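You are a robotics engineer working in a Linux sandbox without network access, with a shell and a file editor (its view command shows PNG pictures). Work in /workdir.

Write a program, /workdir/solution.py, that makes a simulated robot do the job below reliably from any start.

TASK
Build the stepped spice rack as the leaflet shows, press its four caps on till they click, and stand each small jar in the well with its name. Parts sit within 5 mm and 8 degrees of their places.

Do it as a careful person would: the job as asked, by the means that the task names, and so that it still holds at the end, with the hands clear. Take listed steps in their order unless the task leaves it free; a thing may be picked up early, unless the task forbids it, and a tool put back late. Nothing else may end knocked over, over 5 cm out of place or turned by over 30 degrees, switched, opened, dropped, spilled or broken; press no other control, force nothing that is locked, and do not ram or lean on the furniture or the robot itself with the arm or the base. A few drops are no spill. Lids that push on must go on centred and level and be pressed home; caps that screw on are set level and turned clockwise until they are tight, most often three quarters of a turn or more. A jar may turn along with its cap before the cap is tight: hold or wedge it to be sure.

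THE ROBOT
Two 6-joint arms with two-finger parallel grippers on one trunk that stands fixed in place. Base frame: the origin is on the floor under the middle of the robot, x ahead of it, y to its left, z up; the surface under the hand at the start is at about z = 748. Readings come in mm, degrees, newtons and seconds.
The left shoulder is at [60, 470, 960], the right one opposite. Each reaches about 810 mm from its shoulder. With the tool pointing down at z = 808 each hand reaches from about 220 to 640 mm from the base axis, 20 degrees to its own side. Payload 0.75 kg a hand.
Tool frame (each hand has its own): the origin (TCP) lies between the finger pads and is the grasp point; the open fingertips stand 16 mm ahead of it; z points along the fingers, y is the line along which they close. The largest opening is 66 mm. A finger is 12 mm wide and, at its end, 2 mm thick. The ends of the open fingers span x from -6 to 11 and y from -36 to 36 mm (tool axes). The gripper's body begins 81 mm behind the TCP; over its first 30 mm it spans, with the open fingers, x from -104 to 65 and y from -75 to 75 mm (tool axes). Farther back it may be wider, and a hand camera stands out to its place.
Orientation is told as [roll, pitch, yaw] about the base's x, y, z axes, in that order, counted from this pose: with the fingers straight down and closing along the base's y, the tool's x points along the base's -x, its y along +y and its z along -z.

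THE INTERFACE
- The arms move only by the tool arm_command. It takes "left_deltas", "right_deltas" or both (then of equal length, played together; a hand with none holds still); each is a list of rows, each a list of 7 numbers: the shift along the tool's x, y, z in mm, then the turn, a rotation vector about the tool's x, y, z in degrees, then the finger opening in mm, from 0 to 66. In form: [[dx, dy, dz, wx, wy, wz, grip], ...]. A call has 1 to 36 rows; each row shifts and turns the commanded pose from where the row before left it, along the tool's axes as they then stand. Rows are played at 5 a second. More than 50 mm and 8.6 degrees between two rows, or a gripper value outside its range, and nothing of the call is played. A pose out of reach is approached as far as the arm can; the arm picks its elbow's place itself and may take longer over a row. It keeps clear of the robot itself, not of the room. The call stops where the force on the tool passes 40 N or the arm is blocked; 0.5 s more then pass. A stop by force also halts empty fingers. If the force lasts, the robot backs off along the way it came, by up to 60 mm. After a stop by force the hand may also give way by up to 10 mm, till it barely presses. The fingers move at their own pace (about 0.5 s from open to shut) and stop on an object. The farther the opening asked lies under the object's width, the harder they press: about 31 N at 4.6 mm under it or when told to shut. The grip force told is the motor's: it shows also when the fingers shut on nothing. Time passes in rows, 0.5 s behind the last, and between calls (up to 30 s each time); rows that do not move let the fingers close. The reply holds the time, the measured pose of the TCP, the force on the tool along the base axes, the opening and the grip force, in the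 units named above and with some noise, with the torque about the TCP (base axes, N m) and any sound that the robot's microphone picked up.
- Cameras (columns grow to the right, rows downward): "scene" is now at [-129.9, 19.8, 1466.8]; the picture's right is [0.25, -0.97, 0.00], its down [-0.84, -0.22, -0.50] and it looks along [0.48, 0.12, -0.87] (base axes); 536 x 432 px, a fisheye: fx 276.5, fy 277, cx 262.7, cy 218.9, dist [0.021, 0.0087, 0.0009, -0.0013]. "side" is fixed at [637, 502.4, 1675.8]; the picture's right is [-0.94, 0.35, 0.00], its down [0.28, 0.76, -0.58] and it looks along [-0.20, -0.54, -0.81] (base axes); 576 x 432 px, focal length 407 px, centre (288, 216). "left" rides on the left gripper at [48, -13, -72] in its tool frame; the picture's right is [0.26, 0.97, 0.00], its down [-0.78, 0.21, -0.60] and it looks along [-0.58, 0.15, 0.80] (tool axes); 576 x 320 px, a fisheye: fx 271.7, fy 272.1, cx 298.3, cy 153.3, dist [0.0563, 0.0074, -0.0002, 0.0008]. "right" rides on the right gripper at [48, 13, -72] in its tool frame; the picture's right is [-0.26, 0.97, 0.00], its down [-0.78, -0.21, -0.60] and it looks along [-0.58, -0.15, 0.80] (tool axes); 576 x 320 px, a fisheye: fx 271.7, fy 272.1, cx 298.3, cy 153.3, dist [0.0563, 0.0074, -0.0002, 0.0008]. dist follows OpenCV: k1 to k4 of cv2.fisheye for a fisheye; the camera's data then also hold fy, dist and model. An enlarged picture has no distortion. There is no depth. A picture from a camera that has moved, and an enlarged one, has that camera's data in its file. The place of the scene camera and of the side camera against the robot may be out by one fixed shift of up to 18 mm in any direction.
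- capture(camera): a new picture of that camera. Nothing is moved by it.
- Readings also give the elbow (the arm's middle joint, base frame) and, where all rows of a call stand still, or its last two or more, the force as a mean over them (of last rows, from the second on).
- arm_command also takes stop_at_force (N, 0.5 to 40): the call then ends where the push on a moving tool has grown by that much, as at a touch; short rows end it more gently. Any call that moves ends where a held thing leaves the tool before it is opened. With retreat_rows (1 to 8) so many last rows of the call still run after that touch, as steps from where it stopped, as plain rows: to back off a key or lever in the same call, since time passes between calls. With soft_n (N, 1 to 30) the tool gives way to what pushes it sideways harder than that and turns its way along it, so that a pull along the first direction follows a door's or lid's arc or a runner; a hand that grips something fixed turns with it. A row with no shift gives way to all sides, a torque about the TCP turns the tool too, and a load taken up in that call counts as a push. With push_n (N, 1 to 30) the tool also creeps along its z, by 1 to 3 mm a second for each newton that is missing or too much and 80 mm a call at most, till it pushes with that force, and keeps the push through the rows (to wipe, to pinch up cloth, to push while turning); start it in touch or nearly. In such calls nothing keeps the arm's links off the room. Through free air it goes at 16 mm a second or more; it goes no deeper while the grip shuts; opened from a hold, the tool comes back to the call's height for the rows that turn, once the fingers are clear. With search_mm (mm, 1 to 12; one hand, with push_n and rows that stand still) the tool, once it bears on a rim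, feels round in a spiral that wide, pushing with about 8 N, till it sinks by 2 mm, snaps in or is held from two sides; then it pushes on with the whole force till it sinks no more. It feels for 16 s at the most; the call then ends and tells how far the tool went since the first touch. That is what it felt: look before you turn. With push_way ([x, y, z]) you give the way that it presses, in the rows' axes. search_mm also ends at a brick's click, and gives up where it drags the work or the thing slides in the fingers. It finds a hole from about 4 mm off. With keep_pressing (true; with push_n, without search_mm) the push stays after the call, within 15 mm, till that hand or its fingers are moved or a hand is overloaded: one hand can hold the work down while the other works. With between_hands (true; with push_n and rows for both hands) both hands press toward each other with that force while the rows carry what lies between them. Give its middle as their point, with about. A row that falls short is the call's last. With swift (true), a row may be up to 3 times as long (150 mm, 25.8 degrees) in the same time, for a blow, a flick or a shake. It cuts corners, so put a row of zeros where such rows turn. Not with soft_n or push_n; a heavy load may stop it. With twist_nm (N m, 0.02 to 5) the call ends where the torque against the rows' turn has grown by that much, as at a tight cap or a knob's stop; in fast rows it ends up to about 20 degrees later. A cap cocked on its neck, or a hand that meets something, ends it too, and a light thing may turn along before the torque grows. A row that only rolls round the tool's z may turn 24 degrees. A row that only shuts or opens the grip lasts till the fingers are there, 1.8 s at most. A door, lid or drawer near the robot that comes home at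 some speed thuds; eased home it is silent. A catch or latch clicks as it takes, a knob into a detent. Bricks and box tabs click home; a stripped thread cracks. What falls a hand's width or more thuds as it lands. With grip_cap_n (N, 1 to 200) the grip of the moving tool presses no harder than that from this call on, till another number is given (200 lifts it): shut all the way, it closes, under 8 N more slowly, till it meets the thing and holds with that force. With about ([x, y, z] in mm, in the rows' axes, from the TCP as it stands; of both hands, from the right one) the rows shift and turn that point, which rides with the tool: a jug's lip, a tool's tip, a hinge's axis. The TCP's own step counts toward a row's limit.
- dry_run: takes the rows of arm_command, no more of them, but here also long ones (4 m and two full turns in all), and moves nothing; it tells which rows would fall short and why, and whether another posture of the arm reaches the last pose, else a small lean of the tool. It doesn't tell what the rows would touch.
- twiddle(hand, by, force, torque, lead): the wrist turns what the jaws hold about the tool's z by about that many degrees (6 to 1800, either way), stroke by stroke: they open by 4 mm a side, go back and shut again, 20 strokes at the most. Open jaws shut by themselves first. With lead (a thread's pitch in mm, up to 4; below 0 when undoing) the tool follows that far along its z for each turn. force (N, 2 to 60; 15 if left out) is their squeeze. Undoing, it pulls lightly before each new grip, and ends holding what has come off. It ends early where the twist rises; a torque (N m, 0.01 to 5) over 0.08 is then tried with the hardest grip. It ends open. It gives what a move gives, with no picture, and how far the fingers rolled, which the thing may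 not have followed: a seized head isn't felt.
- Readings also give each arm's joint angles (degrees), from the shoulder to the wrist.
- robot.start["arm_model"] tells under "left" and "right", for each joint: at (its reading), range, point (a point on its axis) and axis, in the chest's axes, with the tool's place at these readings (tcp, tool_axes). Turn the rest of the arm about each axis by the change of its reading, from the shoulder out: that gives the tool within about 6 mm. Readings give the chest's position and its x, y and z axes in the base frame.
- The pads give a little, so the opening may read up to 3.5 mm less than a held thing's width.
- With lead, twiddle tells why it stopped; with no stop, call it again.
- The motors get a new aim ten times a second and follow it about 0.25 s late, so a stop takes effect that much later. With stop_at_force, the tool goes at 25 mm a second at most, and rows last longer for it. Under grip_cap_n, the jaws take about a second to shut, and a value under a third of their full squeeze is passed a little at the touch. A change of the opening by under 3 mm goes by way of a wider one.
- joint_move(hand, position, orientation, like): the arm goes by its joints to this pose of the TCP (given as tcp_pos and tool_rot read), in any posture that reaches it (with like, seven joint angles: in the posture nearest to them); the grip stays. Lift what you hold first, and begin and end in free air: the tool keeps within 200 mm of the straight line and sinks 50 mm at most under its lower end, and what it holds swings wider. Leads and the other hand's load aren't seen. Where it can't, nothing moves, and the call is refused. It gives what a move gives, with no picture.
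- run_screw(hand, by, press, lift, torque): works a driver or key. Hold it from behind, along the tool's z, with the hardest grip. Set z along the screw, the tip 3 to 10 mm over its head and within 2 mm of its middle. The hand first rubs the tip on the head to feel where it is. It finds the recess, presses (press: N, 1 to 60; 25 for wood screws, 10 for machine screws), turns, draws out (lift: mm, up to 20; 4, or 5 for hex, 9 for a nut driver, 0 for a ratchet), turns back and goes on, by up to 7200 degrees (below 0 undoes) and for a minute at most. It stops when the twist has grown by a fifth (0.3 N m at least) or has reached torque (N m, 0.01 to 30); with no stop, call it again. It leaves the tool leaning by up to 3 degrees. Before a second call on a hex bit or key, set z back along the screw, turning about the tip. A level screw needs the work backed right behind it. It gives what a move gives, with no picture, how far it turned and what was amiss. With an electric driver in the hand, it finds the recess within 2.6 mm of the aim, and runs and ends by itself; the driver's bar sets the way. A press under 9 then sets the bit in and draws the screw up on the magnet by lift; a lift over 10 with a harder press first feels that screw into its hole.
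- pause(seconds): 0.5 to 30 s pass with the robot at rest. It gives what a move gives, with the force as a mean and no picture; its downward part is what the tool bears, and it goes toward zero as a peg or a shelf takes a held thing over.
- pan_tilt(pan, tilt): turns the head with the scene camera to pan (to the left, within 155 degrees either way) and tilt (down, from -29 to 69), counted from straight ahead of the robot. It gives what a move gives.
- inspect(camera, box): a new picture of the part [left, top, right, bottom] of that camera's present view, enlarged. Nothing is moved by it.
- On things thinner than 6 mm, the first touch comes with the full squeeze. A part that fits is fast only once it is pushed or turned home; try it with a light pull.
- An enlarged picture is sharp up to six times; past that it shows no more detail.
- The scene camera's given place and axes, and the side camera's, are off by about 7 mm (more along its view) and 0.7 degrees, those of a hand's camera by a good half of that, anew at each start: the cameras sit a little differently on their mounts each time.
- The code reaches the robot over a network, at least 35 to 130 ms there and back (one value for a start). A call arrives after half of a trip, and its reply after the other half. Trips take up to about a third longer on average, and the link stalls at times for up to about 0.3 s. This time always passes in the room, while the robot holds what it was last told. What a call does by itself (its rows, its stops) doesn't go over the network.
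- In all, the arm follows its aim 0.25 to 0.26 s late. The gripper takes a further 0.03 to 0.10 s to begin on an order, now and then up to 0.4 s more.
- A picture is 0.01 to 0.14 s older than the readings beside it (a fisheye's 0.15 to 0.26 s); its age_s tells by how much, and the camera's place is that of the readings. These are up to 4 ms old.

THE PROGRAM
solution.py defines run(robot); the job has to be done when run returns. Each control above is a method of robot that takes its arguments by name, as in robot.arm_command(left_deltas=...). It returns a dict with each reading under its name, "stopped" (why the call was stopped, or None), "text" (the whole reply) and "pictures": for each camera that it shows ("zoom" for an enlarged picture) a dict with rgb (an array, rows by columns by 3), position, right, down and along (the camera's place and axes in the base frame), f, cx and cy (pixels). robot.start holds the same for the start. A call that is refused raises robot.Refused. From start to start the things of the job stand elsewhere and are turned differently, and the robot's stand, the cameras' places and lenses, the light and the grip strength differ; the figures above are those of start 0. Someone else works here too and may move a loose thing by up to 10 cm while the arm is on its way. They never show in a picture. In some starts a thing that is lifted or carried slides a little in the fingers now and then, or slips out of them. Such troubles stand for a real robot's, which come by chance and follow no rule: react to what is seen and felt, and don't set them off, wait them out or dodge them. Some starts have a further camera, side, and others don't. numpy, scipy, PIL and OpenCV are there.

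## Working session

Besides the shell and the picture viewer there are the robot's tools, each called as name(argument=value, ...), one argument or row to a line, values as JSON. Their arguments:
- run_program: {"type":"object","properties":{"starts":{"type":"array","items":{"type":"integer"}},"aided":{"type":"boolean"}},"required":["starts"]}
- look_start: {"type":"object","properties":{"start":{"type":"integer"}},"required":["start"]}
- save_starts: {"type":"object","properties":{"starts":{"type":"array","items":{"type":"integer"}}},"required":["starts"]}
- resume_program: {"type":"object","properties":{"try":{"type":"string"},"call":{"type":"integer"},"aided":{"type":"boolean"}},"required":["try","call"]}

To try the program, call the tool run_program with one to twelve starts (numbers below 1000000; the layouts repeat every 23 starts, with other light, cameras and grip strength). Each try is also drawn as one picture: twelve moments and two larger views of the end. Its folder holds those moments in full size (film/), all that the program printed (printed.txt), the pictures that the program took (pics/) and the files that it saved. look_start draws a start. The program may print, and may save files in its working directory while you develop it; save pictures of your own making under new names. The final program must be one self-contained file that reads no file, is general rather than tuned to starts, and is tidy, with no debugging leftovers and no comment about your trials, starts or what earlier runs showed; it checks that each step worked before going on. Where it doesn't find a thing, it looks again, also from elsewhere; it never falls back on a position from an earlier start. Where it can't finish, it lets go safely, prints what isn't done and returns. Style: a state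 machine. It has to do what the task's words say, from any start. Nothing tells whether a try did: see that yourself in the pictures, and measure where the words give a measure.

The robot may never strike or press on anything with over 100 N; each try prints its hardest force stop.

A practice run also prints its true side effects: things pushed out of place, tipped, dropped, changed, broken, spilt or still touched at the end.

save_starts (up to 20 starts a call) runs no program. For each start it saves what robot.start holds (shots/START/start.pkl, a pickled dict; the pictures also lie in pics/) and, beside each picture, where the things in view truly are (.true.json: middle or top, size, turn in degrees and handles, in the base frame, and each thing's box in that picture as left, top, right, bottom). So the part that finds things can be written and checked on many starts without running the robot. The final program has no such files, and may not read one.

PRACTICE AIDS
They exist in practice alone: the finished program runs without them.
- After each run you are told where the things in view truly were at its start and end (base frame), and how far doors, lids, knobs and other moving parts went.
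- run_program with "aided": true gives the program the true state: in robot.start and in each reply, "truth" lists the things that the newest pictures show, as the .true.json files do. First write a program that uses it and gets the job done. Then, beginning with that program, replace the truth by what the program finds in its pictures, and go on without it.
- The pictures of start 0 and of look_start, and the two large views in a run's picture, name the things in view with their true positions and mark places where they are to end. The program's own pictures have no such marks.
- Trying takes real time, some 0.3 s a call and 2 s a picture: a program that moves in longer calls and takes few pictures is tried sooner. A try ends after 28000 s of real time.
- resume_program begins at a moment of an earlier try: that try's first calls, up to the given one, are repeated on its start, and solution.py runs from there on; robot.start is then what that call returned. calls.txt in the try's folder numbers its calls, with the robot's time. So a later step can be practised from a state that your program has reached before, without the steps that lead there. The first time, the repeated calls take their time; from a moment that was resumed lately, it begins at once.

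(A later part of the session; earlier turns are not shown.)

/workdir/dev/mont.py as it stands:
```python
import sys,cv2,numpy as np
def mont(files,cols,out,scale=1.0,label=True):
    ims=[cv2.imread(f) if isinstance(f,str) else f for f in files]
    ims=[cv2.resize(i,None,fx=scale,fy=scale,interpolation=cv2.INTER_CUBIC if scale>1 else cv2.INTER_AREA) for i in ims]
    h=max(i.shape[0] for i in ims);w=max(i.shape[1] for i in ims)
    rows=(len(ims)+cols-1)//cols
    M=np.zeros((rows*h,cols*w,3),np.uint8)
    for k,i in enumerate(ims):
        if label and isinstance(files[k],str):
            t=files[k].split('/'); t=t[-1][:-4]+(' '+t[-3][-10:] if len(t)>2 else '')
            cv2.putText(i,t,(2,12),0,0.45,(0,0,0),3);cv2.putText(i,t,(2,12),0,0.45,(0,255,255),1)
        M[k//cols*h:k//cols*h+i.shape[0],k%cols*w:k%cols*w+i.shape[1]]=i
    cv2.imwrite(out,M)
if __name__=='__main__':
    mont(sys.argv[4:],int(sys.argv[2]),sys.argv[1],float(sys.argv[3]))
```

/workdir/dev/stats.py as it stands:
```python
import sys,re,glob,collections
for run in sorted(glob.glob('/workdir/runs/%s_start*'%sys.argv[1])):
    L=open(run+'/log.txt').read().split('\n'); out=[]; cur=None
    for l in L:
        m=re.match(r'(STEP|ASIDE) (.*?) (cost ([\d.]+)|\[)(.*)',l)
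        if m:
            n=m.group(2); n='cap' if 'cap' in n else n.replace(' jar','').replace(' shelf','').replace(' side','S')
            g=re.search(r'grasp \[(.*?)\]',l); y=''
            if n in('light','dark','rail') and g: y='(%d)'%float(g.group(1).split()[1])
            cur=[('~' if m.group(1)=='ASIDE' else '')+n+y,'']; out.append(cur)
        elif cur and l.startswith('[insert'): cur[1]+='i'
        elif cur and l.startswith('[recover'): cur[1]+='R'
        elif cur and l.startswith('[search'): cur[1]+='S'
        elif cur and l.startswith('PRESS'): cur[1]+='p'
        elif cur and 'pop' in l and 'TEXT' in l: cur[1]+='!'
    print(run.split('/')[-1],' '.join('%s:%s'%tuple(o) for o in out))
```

run_program(
  starts=[13,62,65,83,84,70,76,79,90,78],
)

```text
start 13: the program ran to its end; ended at 1319 s after 647 calls; force stops 0; side effects: none; picture: runs/029_start13/film.png
truly, at the start (base frame, mm): spice rack plinth middle [500.0, -10.0, 770.0], turned -90.0 degrees; stepped side middle [335.0, 80.0, 822.0], turned -180.0 degrees; stepped side middle [335.0, -100.0, 822.0], turned -180.0 degrees; small salt jar middle [504.0, -212.0, 795.0], turned -145.0 degrees; small paprika jar middle [507.0, -320.0, 795.0], turned 149.0 degrees; small dill jar middle [515.0, -503.0, 768.0], turned 1.0 degrees; small turmeric jar middle [398.0, -333.0, 795.0], turned 129.0 degrees; small pepper jar middle [354.0, -258.0, 795.0], turned -10.0 degrees; light jar shelf middle [440.0, 260.0, 767.0], turned 0.0 degrees; small cinnamon jar middle [520.0, -388.0, 795.0], turned 57.0 degrees; small poppy jar middle [585.0, -502.0, 768.0], turned -2.0 degrees; small curry jar middle [421.0, -414.0, 795.0], turned -173.0 degrees; small sumac jar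 middle [667.0, -342.0, 783.0], turned -36.0 degrees; small rose jar middle [665.0, -266.0, 783.0], turned -86.0 degrees; dark jar shelf middle [440.0, 350.0, 767.0], turned 0.0 degrees; notched rail middle [440.0, 193.0, 770.0], turned 0.0 degrees
truly, at the end (base frame, mm): spice rack plinth middle [501.0, -9.0, 770.0], turned -90.0 degrees; stepped side middle [500.0, 136.0, 830.0], turned -90.0 degrees; stepped side middle [502.0, -154.0, 830.0], turned -90.0 degrees; small salt jar middle [457.0, 92.0, 840.0], turned -156.0 degrees; small paprika jar middle [459.0, 43.0, 840.0], turned 134.0 degrees; small dill jar middle [460.0, -8.0, 840.0], turned 91.0 degrees; small turmeric jar middle [459.0, -59.0, 840.0], turned 170.0 degrees; small pepper jar middle [459.0, -113.0, 840.0], turned -10.0 degrees; light jar shelf middle [459.0, -9.0, 805.0], turned -89.0 degrees; small cinnamon jar middle [523.0, 92.0, 888.0], turned -12.0 degrees; small poppy jar middle [523.0, 42.0, 888.0], turned -59.0 degrees; small curry jar middle [524.0, -8.0, 888.0], turned -173.0 degrees; small sumac jar middle [524.0, -59.0, 888.0], turned 26.0 degrees; small rose jar middle [524.0, -111.0, 888.0], turned -105.0 degrees; dark jar shelf middle [523.0, -9.0, 853.0], turned -90.0 degrees; notched rail middle [564.0, -9.0, 883.0], turned -90.0 degrees
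The rack is built and filled.

start 62: the program ran to its end; ended at 1689 s after 741 calls; force stops 0; side effects: none; picture: runs/029_start62/film.png
truly, at the start (base frame, mm): spice rack plinth middle [600.0, 40.0, 770.0], turned -90.0 degrees; stepped side middle [435.0, 130.0, 822.0], turned -180.0 degrees; stepped side middle [435.0, -50.0, 822.0], turned -180.0 degrees; small salt jar middle [476.0, -185.0, 795.0], turned 118.0 degrees; small paprika jar middle [606.0, -427.0, 783.0], turned 134.0 degrees; small dill jar middle [516.0, -312.0, 795.0], turned -76.0 degrees; small turmeric jar middle [644.0, -228.0, 795.0], turned 1.0 degrees; small pepper jar middle [584.0, -314.0, 795.0], turned -84.0 degrees; light jar shelf middle [540.0, 310.0, 767.0], turned 0.0 degrees; small cinnamon jar middle [745.0, -235.0, 783.0], turned -35.0 degrees; small poppy jar middle [372.0, -438.0, 783.0], turned -121.0 degrees; small curry jar middle [509.0, -373.0, 795.0], turned 96.0 degrees; small sumac jar middle [701.0, -386.0, 795.0], turned -20.0 degrees; small rose jar middle [536.0, -435.0, 783.0], turned -151.0 degrees; dark jar shelf middle [540.0, 400.0, 767.0], turned 0.0 degrees; notched rail middle [540.0, 243.0, 770.0], turned 0.0 degrees
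truly, at the end (base frame, mm): spice rack plinth middle [570.0, 44.0, 770.0], turned -80.0 degrees; stepped side middle [545.0, 187.0, 830.0], turned -80.0 degrees; stepped side middle [597.0, -99.0, 830.0], turned -80.0 degrees; small salt jar middle [476.0, -185.0, 795.0], turned 118.0 degrees; small paprika jar middle [606.0, -427.0, 783.0], turned 134.0 degrees; small dill jar middle [516.0, -312.0, 795.0], turned -76.0 degrees; small turmeric jar middle [644.0, -228.0, 795.0], turned 1.0 degrees; small pepper jar middle [586.0, -323.0, 795.0], turned -88.0 degrees; light jar shelf middle [529.0, 36.0, 805.0], turned -80.0 degrees; small cinnamon jar middle [573.0, 147.0, 888.0], turned -4.0 degrees; small poppy jar middle [581.0, 98.0, 888.0], turned -91.0 degrees; small curry jar middle [591.0, 48.0, 888.0], turned 175.0 degrees; small sumac jar middle [601.0, -1.0, 888.0], turned -50.0 degrees; small rose jar middle [612.0, -53.0, 888.0], turned -151.0 degrees; dark jar shelf middle [591.0, 48.0, 853.0], turned -79.0 degrees; notched rail middle [633.0, 56.0, 883.0], turned -80.0 degrees
Not done: pepper jar, turmeric jar, dill jar, paprika jar, salt jar

start 65: the program ran to its end; ended at 1929 s after 844 calls; force stops 0; side effects: none; picture: runs/029_start65/film.png
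truly, at the start (base frame, mm): spice rack plinth middle [606.0, 76.0, 770.0], turned -92.0 degrees; stepped side middle [443.0, 171.0, 822.0], turned 178.0 degrees; stepped side middle [438.0, -9.0, 822.0], turned 178.0 degrees; small salt jar middle [462.0, -410.0, 768.0], turned -2.0 degrees; small paprika jar middle [595.0, -422.0, 783.0], turned 116.0 degrees; small dill jar middle [557.0, -148.0, 795.0], turned 115.0 degrees; small turmeric jar middle [533.0, -417.0, 783.0], turned 178.0 degrees; small pepper jar middle [451.0, -285.0, 795.0], turned -142.0 degrees; light jar shelf middle [553.0, 348.0, 767.0], turned -2.0 degrees; small cinnamon jar middle [393.0, -206.0, 795.0], turned -12.0 degrees; small poppy jar middle [671.0, -381.0, 783.0], turned 146.0 degrees; small curry jar middle [534.0, -224.0, 795.0], turned 128.0 degrees; small sumac jar middle [687.0, -235.0, 795.0], turned 2.0 degrees; small rose jar middle [372.0, -137.0, 795.0], turned -9.0 degrees; dark jar shelf middle [581.0, 502.0, 767.0], turned -171.0 degrees; notched rail middle [551.0, 281.0, 770.0], turned -2.0 degrees
truly, at the end (base frame, mm): spice rack plinth middle [575.0, 79.0, 770.0], turned -82.0 degrees; stepped side middle [555.0, 223.0, 830.0], turned -82.0 degrees; stepped side middle [596.0, -64.0, 830.0], turned -82.0 degrees; small salt jar middle [519.0, 175.0, 840.0], turned 23.0 degrees; small paprika jar middle [528.0, 124.0, 840.0], turned 113.0 degrees; small dill jar middle [534.0, 75.0, 840.0], turned 132.0 degrees; small turmeric jar middle [543.0, 23.0, 840.0], turned -164.0 degrees; small pepper jar middle [550.0, -27.0, 840.0], turned -174.0 degrees; light jar shelf middle [534.0, 73.0, 805.0], turned -82.0 degrees; small cinnamon jar middle [583.0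, 184.0, 888.0], turned -54.0 degrees; small poppy jar middle [590.0, 133.0, 888.0], turned 134.0 degrees; small curry jar middle [599.0, 80.0, 888.0], turned 105.0 degrees; small sumac jar middle [606.0, 30.0, 888.0], turned -30.0 degrees; small rose jar middle [612.0, -19.0, 888.0], turned 39.0 degrees; dark jar shelf middle [597.0, 82.0, 853.0], turned -82.0 degrees; notched rail middle [638.0, 89.0, 883.0], turned -82.0 degrees
The rack is built and filled.

start 83: the program ran to its end; ended at 953 s after 423 calls; force stops 0; side effects: none; picture: runs/029_start83/film.png
truly, at the start (base frame, mm): spice rack plinth middle [591.0, 95.0, 770.0], turned -90.0 degrees; stepped side middle [425.0, 184.0, 822.0], turned -180.0 degrees; stepped side middle [427.0, 4.0, 822.0], turned -180.0 degrees; small salt jar middle [727.0, -295.0, 783.0], turned 106.0 degrees; small paprika jar middle [402.0, -320.0, 795.0], turned -135.0 degrees; small dill jar middle [499.0, -382.0, 783.0], turned -5.0 degrees; small turmeric jar middle [544.0, -112.0, 795.0], turned 131.0 degrees; small pepper jar middle [541.0, -192.0, 795.0], turned 100.0 degrees; light jar shelf middle [529.0, 364.0, 767.0], turned 0.0 degrees; small cinnamon jar middle [635.0, -123.0, 795.0], turned 117.0 degrees; small poppy jar middle [584.0, -269.0, 795.0], turned 139.0 degrees; small curry jar middle [511.0, -272.0, 795.0], turned -52.0 degrees; small sumac jar middle [586.0, -392.0, 783.0], turned 128.0 degrees; small rose jar middle [761.0, -189.0, 783.0], turned 91.0 degrees; dark jar shelf middle [606.0, 518.0, 767.0], turned 155.0 degrees; notched rail middle [530.0, 297.0, 770.0], turned 0.0 degrees
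truly, at the end (base frame, mm): spice rack plinth middle [552.0, 95.0, 770.0], turned -89.0 degrees; stepped side middle [549.0, 240.0, 830.0], turned -89.0 degrees; stepped side middle [554.0, -49.0, 830.0], turned -89.0 degrees; small salt jar middle [727.0, -295.0, 783.0], turned 106.0 degrees; small paprika jar middle [402.0, -320.0, 795.0], turned -135.0 degrees; small dill jar middle [499.0, -382.0, 783.0], turned -5.0 degrees; small turmeric jar middle [544.0, -112.0, 795.0], turned 131.0 degrees; small pepper jar middle [541.0, -192.0, 795.0], turned 100.0 degrees; light jar shelf middle [509.0, 95.0, 805.0], turned -89.0 degrees; small cinnamon jar middle [635.0, -123.0, 795.0], turned 117.0 degrees; small poppy jar middle [584.0, -269.0, 795.0], turned 139.0 degrees; small curry jar middle [416.0, -262.0, 795.0], turned -49.0 degrees; small sumac jar middle [586.0, -392.0, 783.0], turned 128.0 degrees; small rose jar middle [761.0, -189.0, 783.0], turned 91.0 degrees; dark jar shelf middle [572.0, 96.0, 853.0], turned -89.0 degrees; notched rail middle [614.0, 96.0, 883.0], turned -89.0 degrees
Not done: rose jar, sumac jar, curry jar, poppy jar, cinnamon jar, pepper jar, turmeric jar, dill jar, paprika jar, salt jar

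start 84: the program ran to its end; ended at 565 s after 226 calls; force stops 0; side effects: none; picture: runs/029_start84/film.png
truly, at the start (base frame, mm): spice rack plinth middle [490.0, 99.0, 770.0], turned 85.0 degrees; stepped side middle [335.0, 180.0, 822.0], turned 180.0 degrees; stepped side middle [335.0, 0.0, 822.0], turned 180.0 degrees; small salt jar middle [641.0, -318.0, 783.0], turned 11.0 degrees; small paprika jar middle [566.0, -362.0, 783.0], turned 136.0 degrees; small dill jar middle [353.0, -126.0, 795.0], turned 2.0 degrees; small turmeric jar middle [672.0, -178.0, 768.0], turned 92.0 degrees; small pepper jar middle [494.0, -297.0, 795.0], turned 101.0 degrees; light jar shelf middle [440.0, 360.0, 767.0], turned 0.0 degrees; small cinnamon jar middle [542.0, -200.0, 795.0], turned 37.0 degrees; small poppy jar middle [490.0, -125.0, 795.0], turned -105.0 degrees; small curry jar middle [395.0, -296.0, 795.0], turned 32.0 degrees; small sumac jar middle [570.0, -278.0, 795.0], turned -81.0 degrees; small rose jar middle [333.0, -373.0, 783.0], turned -179.0 degrees; dark jar shelf middle [511.0, 452.0, 767.0], turned 177.0 degrees; notched rail middle [440.0, 293.0, 770.0], turned 0.0 degrees
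truly, at the end (base frame, mm): spice rack plinth middle [467.0, 99.0, 770.0], turned 85.0 degrees; stepped side middle [480.0, 243.0, 830.0], turned 85.0 degrees; stepped side middle [456.0, -46.0, 830.0], turned 85.0 degrees; small salt jar middle [641.0, -318.0, 783.0], turned 11.0 degrees; small paprika jar middle [566.0, -362.0, 783.0], turned 136.0 degrees; small dill jar middle [353.0, -126.0, 795.0], turned 2.0 degrees; small turmeric jar middle [672.0, -178.0, 768.0], turned 92.0 degrees; small pepper jar middle [494.0, -297.0, 795.0], turned 101.0 degrees; light jar shelf middle [510.0, 95.0, 805.0], turned 85.0 degrees; small cinnamon jar middle [542.0, -200.0, 795.0], turned 37.0 degrees; small poppy jar middle [490.0, -125.0, 795.0], turned -105.0 degrees; small curry jar middle [395.0, -296.0, 795.0], turned 32.0 degrees; small sumac jar middle [570.0, -278.0, 795.0], turned -81.0 degrees; small rose jar middle [333.0, -373.0, 783.0], turned -179.0 degrees; dark jar shelf middle [448.0, 101.0, 853.0], turned 85.0 degrees; notched rail middle [440.0, 293.0, 770.0], turned 0.0 degrees
^
  File "/workdir/dev/parts/p80_seats.py", line 119, in doubts
    part.frame = self.plinth.frame @ part.seated
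                 ~~~~~~~~~~~~~~~~~~^~~~~~~~~~~~~
ValueError: matmul: Input operand 1 does not have enough dimensions (has 0, gufunc core with signature (n?,k),(k,m?)->(n?,m?) requires 1)

start 70: the program ran to its end; ended at 1455 s after 623 calls; force stops 0; side effects: none; picture: runs/029_start70/film.png
truly, at the start (base frame, mm): spice rack plinth middle [514.0, 78.0, 770.0], turned -90.0 degrees; stepped side middle [349.0, 167.0, 822.0], turned -180.0 degrees; stepped side middle [350.0, -13.0, 822.0], turned -180.0 degrees; small salt jar middle [506.0, -382.0, 783.0], turned -123.0 degrees; small paprika jar middle [620.0, -224.0, 795.0], turned -132.0 degrees; small dill jar middle [455.0, -203.0, 795.0], turned 3.0 degrees; small turmeric jar middle [287.0, 65.0, 795.0], turned -44.0 degrees; small pepper jar middle [371.0, -305.0, 795.0], turned 55.0 degrees; light jar shelf middle [453.0, 348.0, 767.0], turned 0.0 degrees; small cinnamon jar middle [522.0, -140.0, 795.0], turned 112.0 degrees; small poppy jar middle [516.0, -216.0, 795.0], turned -99.0 degrees; small curry jar middle [598.0, -308.0, 795.0], turned 105.0 degrees; small sumac jar middle [596.0, -381.0, 783.0], turned -46.0 degrees; small rose jar middle [370.0, -395.0, 783.0], turned -14.0 degrees; dark jar shelf middle [490.0, 481.0, 767.0], turned -11.0 degrees; notched rail middle [453.0, 281.0, 770.0], turned 0.0 degrees
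truly, at the end (base frame, mm): spice rack plinth middle [516.0, 79.0, 770.0], turned -89.0 degrees; stepped side middle [514.0, 224.0, 830.0], turned -89.0 degrees; stepped side middle [518.0, -66.0, 830.0], turned -89.0 degrees; small salt jar middle [506.0, -382.0, 783.0], turned -123.0 degrees; small paprika jar middle [620.0, -224.0, 795.0], turned -132.0 degrees; small dill jar middle [458.0, -200.0, 795.0], turned 1.0 degrees; small turmeric jar middle [474.0, 27.0, 840.0], turned -93.0 degrees; small pepper jar middle [476.0, -22.0, 840.0], turned -14.0 degrees; light jar shelf middle [474.0, 79.0, 805.0], turned -89.0 degrees; small cinnamon jar middle [534.0, 181.0, 888.0], turned 63.0 degrees; small poppy jar middle [536.0, 131.0, 888.0], turned -128.0 degrees; small curry jar middle [537.0, 79.0, 888.0], turned -43.0 degrees; small sumac jar middle [539.0, 29.0, 888.0], turned -25.0 degrees; small rose jar middle [540.0, -21.0, 888.0], turned -82.0 degrees; dark jar shelf middle [537.0, 80.0, 853.0], turned -89.0 degrees; notched rail middle [579.0, 81.0, 883.0], turned -89.0 degrees
Not done: dill jar, paprika jar, salt jar

start 76: the program ran to its end; ended at 1144 s after 499 calls; force stops 0; side effects: none; picture: runs/029_start76/film.png
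truly, at the start (base frame, mm): spice rack plinth middle [550.0, -60.0, 770.0], turned -90.0 degrees; stepped side middle [385.0, 30.0, 822.0], turned -180.0 degrees; stepped side middle [385.0, -150.0, 822.0], turned -180.0 degrees; small salt jar middle [422.0, -279.0, 795.0], turned 177.0 degrees; small paprika jar middle [499.0, -546.0, 783.0], turned -103.0 degrees; small dill jar middle [610.0, -555.0, 768.0], turned -180.0 degrees; small turmeric jar middle [326.0, -170.0, 795.0], turned -91.0 degrees; small pepper jar middle [551.0, -426.0, 795.0], turned -97.0 degrees; light jar shelf middle [490.0, 210.0, 767.0], turned 0.0 degrees; small cinnamon jar middle [709.0, -354.0, 783.0], turned 104.0 degrees; small poppy jar middle [579.0, -295.0, 795.0], turned 120.0 degrees; small curry jar middle [690.0, -419.0, 783.0], turned -128.0 degrees; small sumac jar middle [362.0, -416.0, 795.0], turned 109.0 degrees; small rose jar middle [447.0, -554.0, 768.0], turned -177.0 degrees; dark jar shelf middle [475.0, 385.0, 766.0], turned -150.0 degrees; notched rail middle [490.0, 143.0, 770.0], turned 0.0 degrees
truly, at the end (base frame, mm): spice rack plinth middle [511.0, -59.0, 770.0], turned -91.0 degrees; stepped side middle [513.0, 86.0, 830.0], turned -91.0 degrees; stepped side middle [510.0, -204.0, 830.0], turned -91.0 degrees; small salt jar middle [472.0, 43.0, 840.0], turned 158.0 degrees; small paprika jar middle [471.0, -8.0, 840.0], turned -73.0 degrees; small dill jar middle [471.0, -57.0, 840.0], turned 165.0 degrees; small turmeric jar middle [471.0, -110.0, 840.0], turned -141.0 degrees; small pepper jar middle [470.0, -160.0, 840.0], turned -98.0 degrees; light jar shelf middle [470.0, -58.0, 805.0], turned -91.0 degrees; small cinnamon jar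 middle [535.0, 42.0, 888.0], turned 135.0 degrees; small poppy jar middle [534.0, -8.0, 888.0], turned 129.0 degrees; small curry jar middle [534.0, -59.0, 888.0], turned -68.0 degrees; small sumac jar middle [534.0, -110.0, 888.0], turned 78.0 degrees; small rose jar middle [533.0, -160.0, 888.0], turned -1.0 degrees; dark jar shelf middle [533.0, -59.0, 853.0], turned -91.0 degrees; notched rail middle [575.0, -59.0, 883.0], turned 89.0 degrees
The rack is built and filled.

start 79: the program ran to its end; ended at 1098 s after 492 calls; force stops 0; side effects: none; picture: runs/029_start79/film.png
truly, at the start (base frame, mm): spice rack plinth middle [543.0, -62.0, 770.0], turned -90.0 degrees; stepped side middle [378.0, 29.0, 822.0], turned 180.0 degrees; stepped side middle [377.0, -151.0, 822.0], turned 180.0 degrees; small salt jar middle [368.0, -388.0, 795.0], turned -179.0 degrees; small paprika jar middle [498.0, -265.0, 795.0], turned 106.0 degrees; small dill jar middle [320.0, -478.0, 795.0], turned -116.0 degrees; small turmeric jar middle [502.0, -350.0, 795.0], turned -167.0 degrees; small pepper jar middle [322.0, -67.0, 795.0], turned -101.0 degrees; light jar shelf middle [484.0, 209.0, 767.0], turned 0.0 degrees; small cinnamon jar middle [471.0, -430.0, 795.0], turned -145.0 degrees; small poppy jar middle [673.0, -337.0, 783.0], turned -93.0 degrees; small curry jar middle [403.0, -295.0, 795.0], turned 105.0 degrees; small sumac jar middle [550.0, -435.0, 795.0], turned -155.0 degrees; small rose jar middle [545.0, -561.0, 768.0], turned 176.0 degrees; dark jar shelf middle [548.0, 365.0, 767.0], turned 22.0 degrees; notched rail middle [484.0, 142.0, 770.0], turned 0.0 degrees
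truly, at the end (base frame, mm): spice rack plinth middle [543.0, -61.0, 770.0], turned -90.0 degrees; stepped side middle [543.0, 83.0, 830.0], turned -90.0 degrees; stepped side middle [542.0, -207.0, 830.0], turned -90.0 degrees; small salt jar middle [368.0, -388.0, 795.0], turned -179.0 degrees; small paprika jar middle [498.0, -265.0, 795.0], turned 106.0 degrees; small dill jar middle [320.0, -478.0, 795.0], turned -116.0 degrees; small turmeric jar middle [502.0, -350.0, 795.0], turned -167.0 degrees; small pepper jar middle [322.0, -67.0, 795.0], turned -101.0 degrees; light jar shelf middle [501.0, -61.0, 805.0], turned -90.0 degrees; small cinnamon jar middle [471.0, -430.0, 795.0], turned -145.0 degrees; small poppy jar middle [673.0, -337.0, 783.0], turned -93.0 degrees; small curry jar middle [403.0, -295.0, 795.0], turned 105.0 degrees; small sumac jar middle [550.0, -435.0, 795.0], turned -155.0 degrees; small rose jar middle [545.0, -561.0, 768.0], turned 176.0 degrees; dark jar shelf middle [564.0, -62.0, 853.0], turned -90.0 degrees; notched rail middle [468.0, -289.0, 770.0], turned 149.0 degrees
Not done: rail, rose jar, sumac jar, curry jar, poppy jar, cinnamon jar, pepper jar, turmeric jar, dill jar, paprika jar, salt jar

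start 90: the program ran to its end; ended at 2296 s after 854 calls; force stops 0; side effects: none; picture: runs/029_start90/film.png
truly, at the start (base frame, mm): spice rack plinth middle [552.0, 37.0, 770.0], turned -90.0 degrees; stepped side middle [387.0, 128.0, 822.0], turned 180.0 degrees; stepped side middle [386.0, -52.0, 822.0], turned 180.0 degrees; small salt jar middle [346.0, -209.0, 795.0], turned 176.0 degrees; small paprika jar middle [421.0, -248.0, 795.0], turned -94.0 degrees; small dill jar middle [315.0, -416.0, 783.0], turned 95.0 degrees; small turmeric jar middle [579.0, -199.0, 795.0], turned 144.0 degrees; small pepper jar middle [509.0, -204.0, 795.0], turned -168.0 degrees; light jar shelf middle [493.0, 307.0, 767.0], turned 0.0 degrees; small cinnamon jar middle [500.0, -454.0, 768.0], turned 180.0 degrees; small poppy jar middle [549.0, -290.0, 795.0], turned 177.0 degrees; small curry jar middle [410.0, -447.0, 768.0], turned 179.0 degrees; small sumac jar middle [597.0, -371.0, 795.0], turned 50.0 degrees; small rose jar middle [651.0, -239.0, 795.0], turned 128.0 degrees; dark jar shelf middle [540.0, 483.0, 766.0], turned -136.0 degrees; notched rail middle [493.0, 240.0, 770.0], turned 0.0 degrees
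truly, at the end (base frame, mm): spice rack plinth middle [513.0, 35.0, 770.0], turned -91.0 degrees; stepped side middle [515.0, 180.0, 830.0], turned -91.0 degrees; stepped side middle [511.0, -110.0, 830.0], turned -91.0 degrees; small salt jar middle [472.0, 138.0, 840.0], turned 155.0 degrees; small paprika jar middle [472.0, 89.0, 840.0], turned -119.0 degrees; small dill jar middle [471.0, 37.0, 840.0], turned 20.0 degrees; small turmeric jar middle [471.0, -13.0, 840.0], turned -167.0 degrees; small pepper jar middle [472.0, -64.0, 840.0], turned -169.0 degrees; light jar shelf middle [472.0, 37.0, 805.0], turned -91.0 degrees; small cinnamon jar middle [534.0, 139.0, 888.0], turned -105.0 degrees; small poppy jar middle [535.0, 85.0, 888.0], turned -49.0 degrees; small curry jar middle [534.0, 35.0, 888.0], turned -147.0 degrees; small sumac jar middle [535.0, -14.0, 888.0], turned -121.0 degrees; small rose jar middle [534.0, -66.0, 888.0], turned 106.0 degrees; dark jar shelf middle [534.0, 35.0, 853.0], turned -91.0 degrees; notched rail middle [576.0, 35.0, 883.0], turned -91.0 degrees
The rack is built and filled.

start 78: the program ran to its end; ended at 1667 s after 754 calls; force stops 0; side effects: none; picture: runs/029_start78/film.png
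truly, at the start (base frame, mm): spice rack plinth middle [551.0, -6.0, 770.0], turned -89.0 degrees; stepped side middle [384.0, 80.0, 822.0], turned -179.0 degrees; stepped side middle [388.0, -100.0, 822.0], turned -179.0 degrees; small salt jar middle [530.0, -462.0, 783.0], turned 70.0 degrees; small paprika jar middle [627.0, -299.0, 795.0], turned -98.0 degrees; small dill jar middle [686.0, -453.0, 783.0], turned 180.0 degrees; small turmeric jar middle [327.0, -60.0, 795.0], turned 119.0 degrees; small pepper jar middle [615.0, -499.0, 768.0], turned -179.0 degrees; light jar shelf middle [485.0, 262.0, 767.0], turned 1.0 degrees; small cinnamon jar middle [626.0, -225.0, 795.0], turned -107.0 degrees; small poppy jar middle [512.0, -292.0, 795.0], turned -78.0 degrees; small curry jar middle [449.0, -544.0, 783.0], turned 0.0 degrees; small sumac jar middle [511.0, -378.0, 795.0], turned -169.0 degrees; small rose jar middle [691.0, -344.0, 783.0], turned -67.0 degrees; dark jar shelf middle [484.0, 352.0, 767.0], turned 1.0 degrees; notched rail middle [487.0, 195.0, 770.0], turned 1.0 degrees
truly, at the end (base frame, mm): spice rack plinth middle [508.0, -6.0, 770.0], turned -89.0 degrees; stepped side middle [506.0, 139.0, 830.0], turned -89.0 degrees; stepped side middle [511.0, -151.0, 830.0], turned -89.0 degrees; small salt jar middle [465.0, 96.0, 840.0], turned 92.0 degrees; small paprika jar middle [467.0, 46.0, 840.0], turned -47.0 degrees; small dill jar middle [468.0, -5.0, 840.0], turned -129.0 degrees; small turmeric jar middle [467.0, -57.0, 840.0], turned -180.0 degrees; small pepper jar middle [467.0, -110.0, 840.0], turned -99.0 degrees; light jar shelf middle [466.0, -6.0, 805.0], turned -89.0 degrees; small cinnamon jar middle [527.0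, 96.0, 888.0], turned 159.0 degrees; small poppy jar middle [529.0, 47.0, 888.0], turned -77.0 degrees; small curry jar middle [531.0, -4.0, 888.0], turned 21.0 degrees; small sumac jar middle [532.0, -56.0, 888.0], turned -149.0 degrees; small rose jar middle [533.0, -108.0, 888.0], turned -76.0 degrees; dark jar shelf middle [529.0, -5.0, 853.0], turned -89.0 degrees; notched rail middle [571.0, -5.0, 883.0], turned -89.0 degrees
The rack is built and filled.
```

```bash
cd /workdir; cat dev/lg.sh; python dev/stats.py 029
```

```text
#!/bin/bash
# short log: lg.sh run_start [from-pattern]
sed -n "/${2:-^front}/,\$p" /workdir/runs/$1/log.txt | grep -vE '^   look|^      rival|^     near|^\[(fetch|carry|release|choose|press)|  width' | cut -c1-200
029_start13 leftS:i rightS:ii light(41):i dark(7):i cap:ip cap:ip cap: cap:ip cap:iiiR cap:iiiiii!iR cap:i!i!ii!ip! rail(82):i!!i!!!i!! rose:i sumac:i curry:i poppy: poppy:i cinnamon: cinnamon:i pepper:ii turmeric:i dill:i paprika:i salt:i
029_start62 leftS:i rightS: rightS:i light(41):i dark(-4): dark(72):i cap:ip cap:ip cap: cap:ip ~sumac: cap:ip rail(100):RS rail(100):i rail(100):i rail(100):i rose:i sumac:i curry: curry:ii poppy: poppy:iiiii cinnamon: cinnamon:i pepper:RS pepper:S pepper:S pepper:S pepper:S pepper:S pepper:S pepper:S pepper:S
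029_start65 leftS:i rightS: rightS:i light(41):i dark(4): dark(72):i cap: cap:ip cap:ip cap: cap:ip cap:ip rail(100):i rail(100):i rail(100):i rail(-100):i rail(-100):i rail(-100):i rail(97):i rail(97):i rail(97):i rail(-97):i rose:i sumac: sumac:i curry: curry:i poppy: poppy:iii cinnamon:ii pepper:i turmeric:i dill: dill:i paprika: paprika:ii salt: salt:i
029_start70 leftS:i rightS:i light(-2):i dark(38):i cap:ip cap:ip cap:ip cap:iRS cap:ip rail(67):i rose:i sumac:ii curry: curry:i poppy: poppy:i cinnamon: cinnamon:i pepper:i turmeric:i dill:RS dill:S dill:S dill:S dill:S dill:S dill:S dill:S dill:S
029_start76 leftS:i rightS:i light(52):i dark(-4): dark(87):i cap:ip cap:ip cap:ip cap:ip rail(73): rail(100):S rail(100):i rail(79):i rose:i sumac:i curry:i poppy:i cinnamon:i pepper:i turmeric:i dill:i paprika:i salt:i
029_start78 leftS:i rightS:iiiiiiiR rightS:iiiiiiiR rightS:iii ~cap:RSRSRSRS light(41):i dark(27):i cap: cap:ip cap:ip cap: cap:ip cap: cap:iip rail(100):ii rose:i sumac:S sumac:i curry:ii poppy:i cinnamon: cinnamon:i pepper:i turmeric:ii dill: dill:i paprika:i salt:i
029_start79 leftS:i rightS:i light(52):i ~rail: dark(-4):RS dark(-4): dark(-92):i cap:ip cap:ip cap: cap:ip cap:ip rail(-97): rail(100):R rail(100):R rail(100):R rail(-100):R rail(100):S rail(100):R rail(-100):R rail(100):R rail(100):R rail(100):R
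029_start83 leftS:i rightS: rightS:i light(18):i dark(-24): dark(41):i cap: cap:ip cap:ip cap: cap:ip cap:S cap:ip rail(82):iSSSSSSSSS
029_start84 leftS:S leftS:i rightS:i light(-44):i dark(4):i cap:ip cap:iip
029_start90 leftS:i rightS:i ~cap: light(18):i dark(41):i cap:ip cap:ip cap: cap:ipSSSSS cap:SS ~sumac: cap: cap: cap:ip rail(82):i rose:i sumac:i curry:S curry:i poppy: poppy:i cinnamon:S cinnamon:i pepper:i turmeric:i dill:i paprika:i salt:i
```

```bash
cd /workdir; grep -v "rival\|own " runs/029_start84/log.txt | tail -42 | cut -c1-200
```

```text
   look 48 sup 0.90 82 | cap 0.95 36 w0.90 (-0.7 -0.6 0.2 0 0 0) | cam (-0.9 -0.4 -0.2 -0.1 -0.1 0)
  before closing [ 0.    1.03  1.85 -0.2  -0.23 -0.06]
  width 17.1
[carry call 199 t 513 cpu 334 real 2058]
[insert call 200 t 521 cpu 335 real 2078]
   look 49 sup 0.90 127 | cap 0.87 13 w0.71 (0.1 -0.5 0 -0.1 1.2 0) | plinth 0.93 99 w0.72 (-1.0 -2.7 0 0 0 0) | side 1.00 5 w1.00 (-0.1 0 0 0 0 0) | cam (-0.2 -1.0 -0.4 -0.1 -0.4 0)
  hover miss 0 [[0.3, 0.4, 0.3]]
  felt [[-2.7, 0.9, 6.8]]
   look 50 sup 0.85 96 | cap 1.00 6 w1.00 (0 0.7 0 0 -0.2 0) | plinth 0.85 77 w0.57 (-0.5 -1.1 0 0 0 -0.1) | side 1.00 8 w1.00 (0 0 0 0 0 0) | cam (-0.7 -0.5 -0.3 -0.2 -0.4 -0.1)
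  IN? True [[-3.1, 0.7, -2.8]]
[insert call 205 t 529 cpu 337 real 2107]
   look 51 sup 0.79 103 | cap 0.69 9 w0.36 (-0.7 0.2 0.2 -0.9 6.9 0) | plinth 0.81 79 w0.62 (0 0.7 0 0 0 -0.2) | side 1.00 5 w1.00 (0.1 0 0 0 0 0) | cam (-0.8 0.2 0.2 0.1 -0.2 -0.2)
  hover miss 0 [[0.5, 1.2, -1.4]]
  hover miss 0 [[0.3, 0.6, -0.8]]
  felt [[-1.0, -0.8, 0.4]]
   look 52 sup 0.89 85 | cap 1.00 12 w1.00 (-0.1 0.4 0.5 -0.7 0.4 0) | plinth 0.91 59 w0.66 (-0.4 -0.3 0 0 0 0.1) | side 1.00 4 w1.00 (0.1 0 0 0 0 0) | cam (0.1 -0.3 -0.1 0.1 0 0)
  IN? True [[0.1, -0.3, 0.9]]
[check call 212 t 538 cpu 339 real 2136]
   look 53 sup 0.78 176 | cap 0.45 14 w0.40 (-1.1 0.3 0.1 -0.3 0.4 0) | plinth 0.81 137 w0.73 (0.6 0.4 0 0 0 -0.1) | side 0.84 27 w0.73 (0 0.1 0 -0.1 0 0) | cam (0.3 -1.0 0.9 0.4 0.2 0)
   look 54 sup 0.85 536 | cap 0.38 12 w0.23 (-1.4 -0.1 -0.4 -0.2 -0.3 0) | plinth 0.89 426 w0.80 (1.4 3.7 0 0 0 0.1) | side 0.88 70 w0.82 (-0.5 -0.4 0 0 0 -0.1) | cam (0.7 2.7 -0.6 0.1 0.4 0.4)
   look 55 sup 0.89 532 | cap 0.63 24 w0.48 (0.1 -0.4 -0.6 -2.9 1.6 0) | plinth 0.90 369 w0.86 (0 0 0 0 0 0) | side 0.83 62 w0.79 (-0.4 0 0 0.1 0 0.1) | cam (3.2 0.1 0.9 -0.2 0.4 -0.2)
  STAYS [[1.3, 0.3, 9.4]]
[choose call 219 t 552 cpu 344 real 2183]
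[press call 219 t 552 cpu 344 real 2183]
PRESS right cap of the light shelf left 0.0 {'snap': 1}
   look 56 sup 0.80 99 | plinth 0.77 75 w0.56 (-0.2 -0.5 0 0 0 -0.2) | side 0.50 1 w0.54 (-0.2 0.1 0 -0.3 0 0) | cam (-0.5 0 -0.2 -0.1 0.1 -0.1)
  press 8.0 [-2.93  1.88 -8.1 ] [-9.5  4.2  2.4]
[check call 226 t 565 cpu 345 real 2207]
Traceback (most recent call last):
  File "/workdir/dev/exp.py", line 85, in go
    try: B.run(getattr(B,name))
         ~~~~~^^^^^^^^^^^^^^^^^
  File "/workdir/dev/parts/p90_machine.py", line 25, in run
    state = state()
  File "/workdir/dev/parts/p90_machine.py", line 428, in check
    fit = world.look(arm, [play, *socket.doubts()], part if view or not part.round else None,
                                  ~~~~~~~~~~~~~^^
  File "/workdir/dev/parts/p80_seats.py", line 119, in doubts
    part.frame = self.plinth.frame @ part.seated
                 ~~~~~~~~~~~~~~~~~~^~~~~~~~~~~~~
ValueError: matmul: Input operand 1 does not have enough dimensions (has 0, gufunc core with signature (n?,k),(k,m?)->(n?,m?) requires 1)
```

```bash
cd /workdir/runs/029_start84; python ../../dev/mont.py /workdir/v/a.png 2 1 fit049.jpg fit050.jpg fit051.jpg fit052.jpg fit053.jpg fit056.jpg; grep -h "IN? .*\[\[[^]]*\]\]$\|felt\|STAYS\|press \|STEP\|TEXT" ../029_start76/log.txt | grep -A6 "STEP.*cap" | cut -c1-120
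```

```text
STEP left cap of the light shelf cost 5.8 [('left', 458.0, 88.0)] grasp [ 2.  0. 23.] tilt 10
  felt [[0.9, -1.4, 1.1]]
  IN? True [[0.7, -0.9, 1.2]]
  STAYS [[1.7, -1.4, -0.9]]
[press call 183 t 463 cpu 244 real 1774]
   TEXT heard: snap
  press 8.0 [ 0.07 -0.52 -1.02] [-1.9  2.7  7.8]
STEP right cap of the light shelf cost 5.8 [('right', 457.0, -202.0)] grasp [ 4.  0. 22.] tilt 0
  felt [[0.6, -0.9, 0.4]]
  IN? True [[0.3, -0.4, -0.2]]
  STAYS [[1.6, 0.1, -0.9]]
[press call 206 t 502 cpu 250 real 1869]
  press 8.0 [-0.38 -0.42 -1.76] [1.2 0.5 8.2]
   TEXT heard: snap
--
STEP left cap of the dark shelf cost 10.6 [('right', 520.0, 88.0)] grasp [-6.  0. 21.] tilt 50
  felt [[-0.2, 0.7, 1.6]]
  IN? True [[0.7, 1.1, 1.2]]
  STAYS [[-0.3, 0.2, 1.1]]
[press call 230 t 541 cpu 255 real 1969]
  press 8.0 [ 0.99  1.21 -0.  ] [-8.1  6.2  7.2]
   TEXT heard: snap
--
STEP right cap of the dark shelf cost 7.1 [('right', 520.0, -203.0)] grasp [ 0.  0. 23.] tilt 20
  felt [[1.9, -0.5, 2.0]]
  IN? True [[1.0, -0.7, 1.4]]
  STAYS [[1.1, -0.6, 0.4]]
[press call 255 t 591 cpu 261 real 2094]
   TEXT heard: snap
  press 8.0 [ 0.01  0.89 -1.39] [-7.  -4.3  8.1]
```

View /workdir/v/a.png

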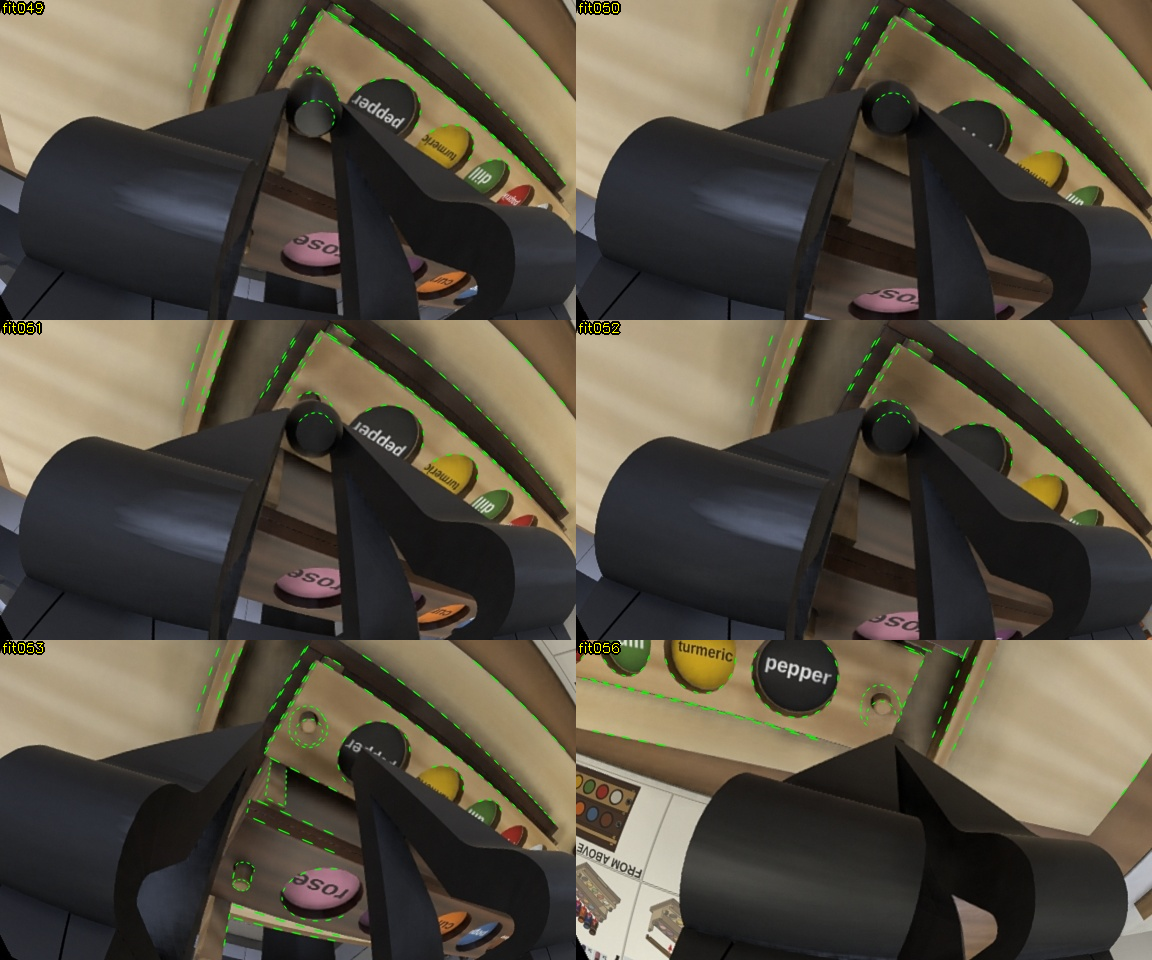

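```bash
cd /workdir; for s in 62 70; do echo "=== $s"; awk '/STEP (pepper|dill)/{c++} c>=1' runs/029_start$s/log.txt | awk -v s=$s 's==62 || /STEP dill/{f=1} s==62||f' | grep -v "rival\|own " | head -48 | cut -c1-190; done
```

```text
=== 62
STEP pepper jar cost 5.4 [('right', 551.0, -92.0)] grasp [-1.  0. 73.] tilt 30
[fetch call 565 t 1295 cpu 536 real 3904]
   look 139 sup 0.82 174 | pepper 0.72 48 w0.59 (-0.8 0 0.8 0 0 0) | cam (0.2 -0.7 0.4 0.1 0.2 0)
     near dill 0.00 of 0 [0. 0. 0.]
   look 140 sup 0.83 185 | pepper 0.77 79 w0.68 (-0.2 0 0 0 0 0) | cam (0.2 0.6 0.3 0 0.1 -0.1)
  before closing [-1.99 -0.66  1.22 -0.05  0.17  0.22]
  width 38.5
[carry call 573 t 1316 cpu 538 real 3928]
   STOP arm_command stopped in row 8 (right hand): the held thing left the tool; the commanded pose is now the measured one
  BUMPED stopped in row 8 (right hand): the held thing left the tool; the commanded pose is now the measured one
[recover call 574 t 1319 cpu 539 real 3932]
[search call 576 t 1321 cpu 539 real 3935]
  rack [(0.88, [-0.4, -0.2, 0.2]), (0.79, [0.5, -0.2, 0.2]), (0.79, [0.5, -0.2, 0.2])]
[choose call 587 t 1326 cpu 561 real 3981]
STEP pepper jar cost 5.4 [('right', 551.0, -92.0)] grasp [-1.  0. 73.] tilt 30
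[fetch call 587 t 1326 cpu 561 real 3981]
   look 141 sup 0.82 175 | pepper 0.76 25 w0.64 (-0.6 -0.2 0.6 0 0 0) | cam (-0.3 -0.9 -0.4 0.1 -0.1 0.2)
     near dill 0.00 of 0 [0. 0. 0.]
   look 142 sup 0.83 165 | pepper 0.73 55 w0.60 (0.1 0 -0.1 0 0 0) | cam (0.3 0.2 0.1 0 0 -0.1)
  before closing [-19.51   4.04 -13.85   0.05  -2.55  -0.53]
  width 0.0
[lose call 595 t 1363 cpu 562 real 4014]
[search call 595 t 1363 cpu 563 real 4014]
  rack [(0.88, [-0.0, -0.0, 0.0]), (0.79, [0.8, -0.0, 0.0]), (0.79, [0.8, -0.0, 0.0])]
[choose call 606 t 1368 cpu 584 real 4063]
STEP pepper jar cost 5.4 [('right', 551.0, -92.0)] grasp [-1.  0. 73.] tilt 30
[fetch call 606 t 1368 cpu 584 real 4063]
   look 143 sup 0.81 178 | pepper 0.66 23 w0.58 (-0.6 -0.2 0.5 0 0 0) | cam (0 0.1 -0.1 0.1 -0.1 0.1)
     near dill 0.00 of 0 [0. 0. 0.]
   look 144 sup 0.82 160 | pepper 0.72 54 w0.61 (0.1 0.1 0 0 0 0) | cam (0 0 0.2 -0.1 0.1 -0.1)
  before closing [-18.34   5.14 -13.19   0.02  -2.38  -0.54]
  width 0.2
[lose call 614 t 1404 cpu 586 real 4095]
[search call 614 t 1404 cpu 586 real 4095]
   look 145 sup 0.85 174 | cam (0.4 0.1 -0.4 0.1 0.1 0.1)
  rack [(0.88, [-0.0, -0.0, -0.0]), (0.79, [0.8, -0.0, -0.0]), (0.78, [0.8, -0.0, -0.0])]
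[choose call 627 t 1416 cpu 607 real 4147]
STEP pepper jar cost 5.4 [('right', 551.0, -92.0)] grasp [-1.  0. 73.] tilt 30
[fetch call 627 t 1416 cpu 608 real 4147]
   look 146 sup 0.80 176 | pepper 0.71 27 w0.64 (-0.4 -0.4 0.3 0 0 0) | cam (-0.5 -0.2 0.3 0 -0.1 0)
     near dill 0.00 of 0 [0. 0. 0.]
   look 147 sup 0.81 158 | pepper 0.71 55 w0.61 (0.1 0.1 -0.1 0 0 0) | cam (0.1 0.1 0 0 0 0)
  before closing [-17.2    3.76 -12.91   0.08  -2.36  -0.66]
  width 0.1
[lose call 635 t 1452 cpu 609 real 4186]
[search call 635 t 1452 cpu 609 real 4186]
   look 148 sup 0.82 176 | cam (0.5 -0.2 -0.3 0.1 0.1 0)
  rack [(0.88, [-0.0, 0.0, -0.0]), (0.78, [0.8, -0.0, -0.0]), (0.78, [0.8, -0.0, -0.0])]
=== 70
STEP dill jar cost 8.6 [('right', 462.0, 98.0)] grasp [-3.  0. 73.] tilt 40
[fetch call 448 t 1017 cpu 428 real 3334]
   look 119 sup 0.78 403 | dill 0.75 46 w0.59 (-0.7 -1.2 0.7 0 0 0) | cam (-0.4 0.6 0.4 0.2 -0.1 -0.1)
   look 120 sup 0.81 330 | dill 0.78 69 w0.67 (-0.3 -0.1 -0.1 0 0 0) | cam (-0.1 0 0.3 -0.1 0.1 0)
  before closing [-0.38 -1.36 -1.12 -0.16 -0.21  0.14]
  width 38.3
[carry call 455 t 1038 cpu 430 real 3366]
   STOP arm_command stopped in row 9 (right hand): the held thing left the tool; the commanded pose is now the measured one
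  BUMPED stopped in row 9 (right hand): the held thing left the tool; the commanded pose is now the measured one
[recover call 456 t 1042 cpu 432 real 3373]
[search call 458 t 1044 cpu 432 real 3376]
  rack [(0.85, [-0.7, -1.5, 0.1]), (0.77, [-0.3, -1.4, 0.1]), (0.77, [-0.3, -1.4, 0.1])]
[choose call 469 t 1050 cpu 458 real 3439]
STEP dill jar cost 8.6 [('right', 462.0, 96.0)] grasp [-3.  0. 73.] tilt 40
[fetch call 469 t 1050 cpu 458 real 3439]
   look 121 sup 0.79 390 | dill 0.82 28 w0.79 (-0.8 -1.3 0.7 0 0 0) | cam (0.3 -0.2 -0.3 0.1 -0.1 0)
   look 122 sup 0.80 378 | dill 0.69 52 w0.63 (-0.2 -0.7 -0.2 0 0 0) | cam (0.1 -0.1 -0.1 0 -0.1 0)
  before closing [-17.13  -2.57 -10.44   1.22  -2.24  -1.05]
  width 0.0
[lose call 477 t 1091 cpu 460 real 3476]
[search call 477 t 1091 cpu 460 real 3476]
  rack [(0.85, [-0.0, -0.0, -0.0]), (0.34, [-12.1, 0.0, 0.6]), (0.34, [-12.1, -0.1, 0.6])]
[choose call 488 t 1096 cpu 486 real 3528]
STEP dill jar cost 8.6 [('right', 462.0, 96.0)] grasp [-3.  0. 73.] tilt 40
[fetch call 488 t 1096 cpu 486 real 3529]
   look 123 sup 0.79 393 | dill 0.79 27 w0.73 (-0.8 -1.3 0.6 0 0 0) | cam (0.1 -0.1 0.1 0 0.1 0)
   look 124 sup 0.78 362 | dill 0.64 49 w0.57 (-0.1 -0.6 -0.2 0 0 0) | cam (-0.1 0 -0.1 0 0 0)
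  before closing [-17.74  -2.98  -9.01   0.95  -2.33  -1.16]
  width 0.1
[lose call 496 t 1137 cpu 488 real 3566]
[search call 496 t 1137 cpu 488 real 3566]
   look 125 sup 0.80 325 | cam (-0.5 -0.4 -0.7 -0.1 0.1 0)
  rack [(0.85, [-0.0, -0.0, 0.0]), (0.34, [-12.2, -0.2, 0.6]), (0.77, [0.4, 0.0, 0.0])]
[choose call 509 t 1151 cpu 518 real 3637]
STEP dill jar cost 8.6 [('right', 462.0, 96.0)] grasp [-3.  0. 73.] tilt 40
[fetch call 509 t 1151 cpu 518 real 3638]
   look 126 sup 0.82 402 | dill 0.92 24 w0.83 (-0.4 -2.0 0.3 0 0 0) | cam (0.3 0.3 0.4 0.1 -0.1 0)
   look 127 sup 0.80 386 | dill 0.72 50 w0.63 (0.4 0.4 -0.5 0 0 0) | cam (0.3 -0.1 0.2 0 0.1 0)
  before closing [-18.66  -3.59 -12.31   0.92  -2.24  -1.02]
  width 0.1
[lose call 517 t 1195 cpu 520 real 3682]
[search call 517 t 1195 cpu 520 real 3682]
   look 128 sup 0.81 159 | cam (0.1 -0.1 0 -0.1 0.1 0)
  rack [(0.85, [0.0, 0.0, 0.0]), (0.34, [-12.1, 0.1, 0.6]), (0.35, [-12.2, -0.2, 0.6])]
[choose call 530 t 1205 cpu 549 real 3753]
STEP dill jar cost 8.6 [('right', 462.0, 96.0)] grasp [-3.  0. 73.] tilt 40
[fetch call 530 t 1205 cpu 550 real 3753]
   look 129 sup 0.78 377 | dill 0.85 23 w0.77 (-0.5 -2.0 0.8 0 0 0) | cam (-0.1 0.2 -0.6 0.1 -0.1 0)
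```

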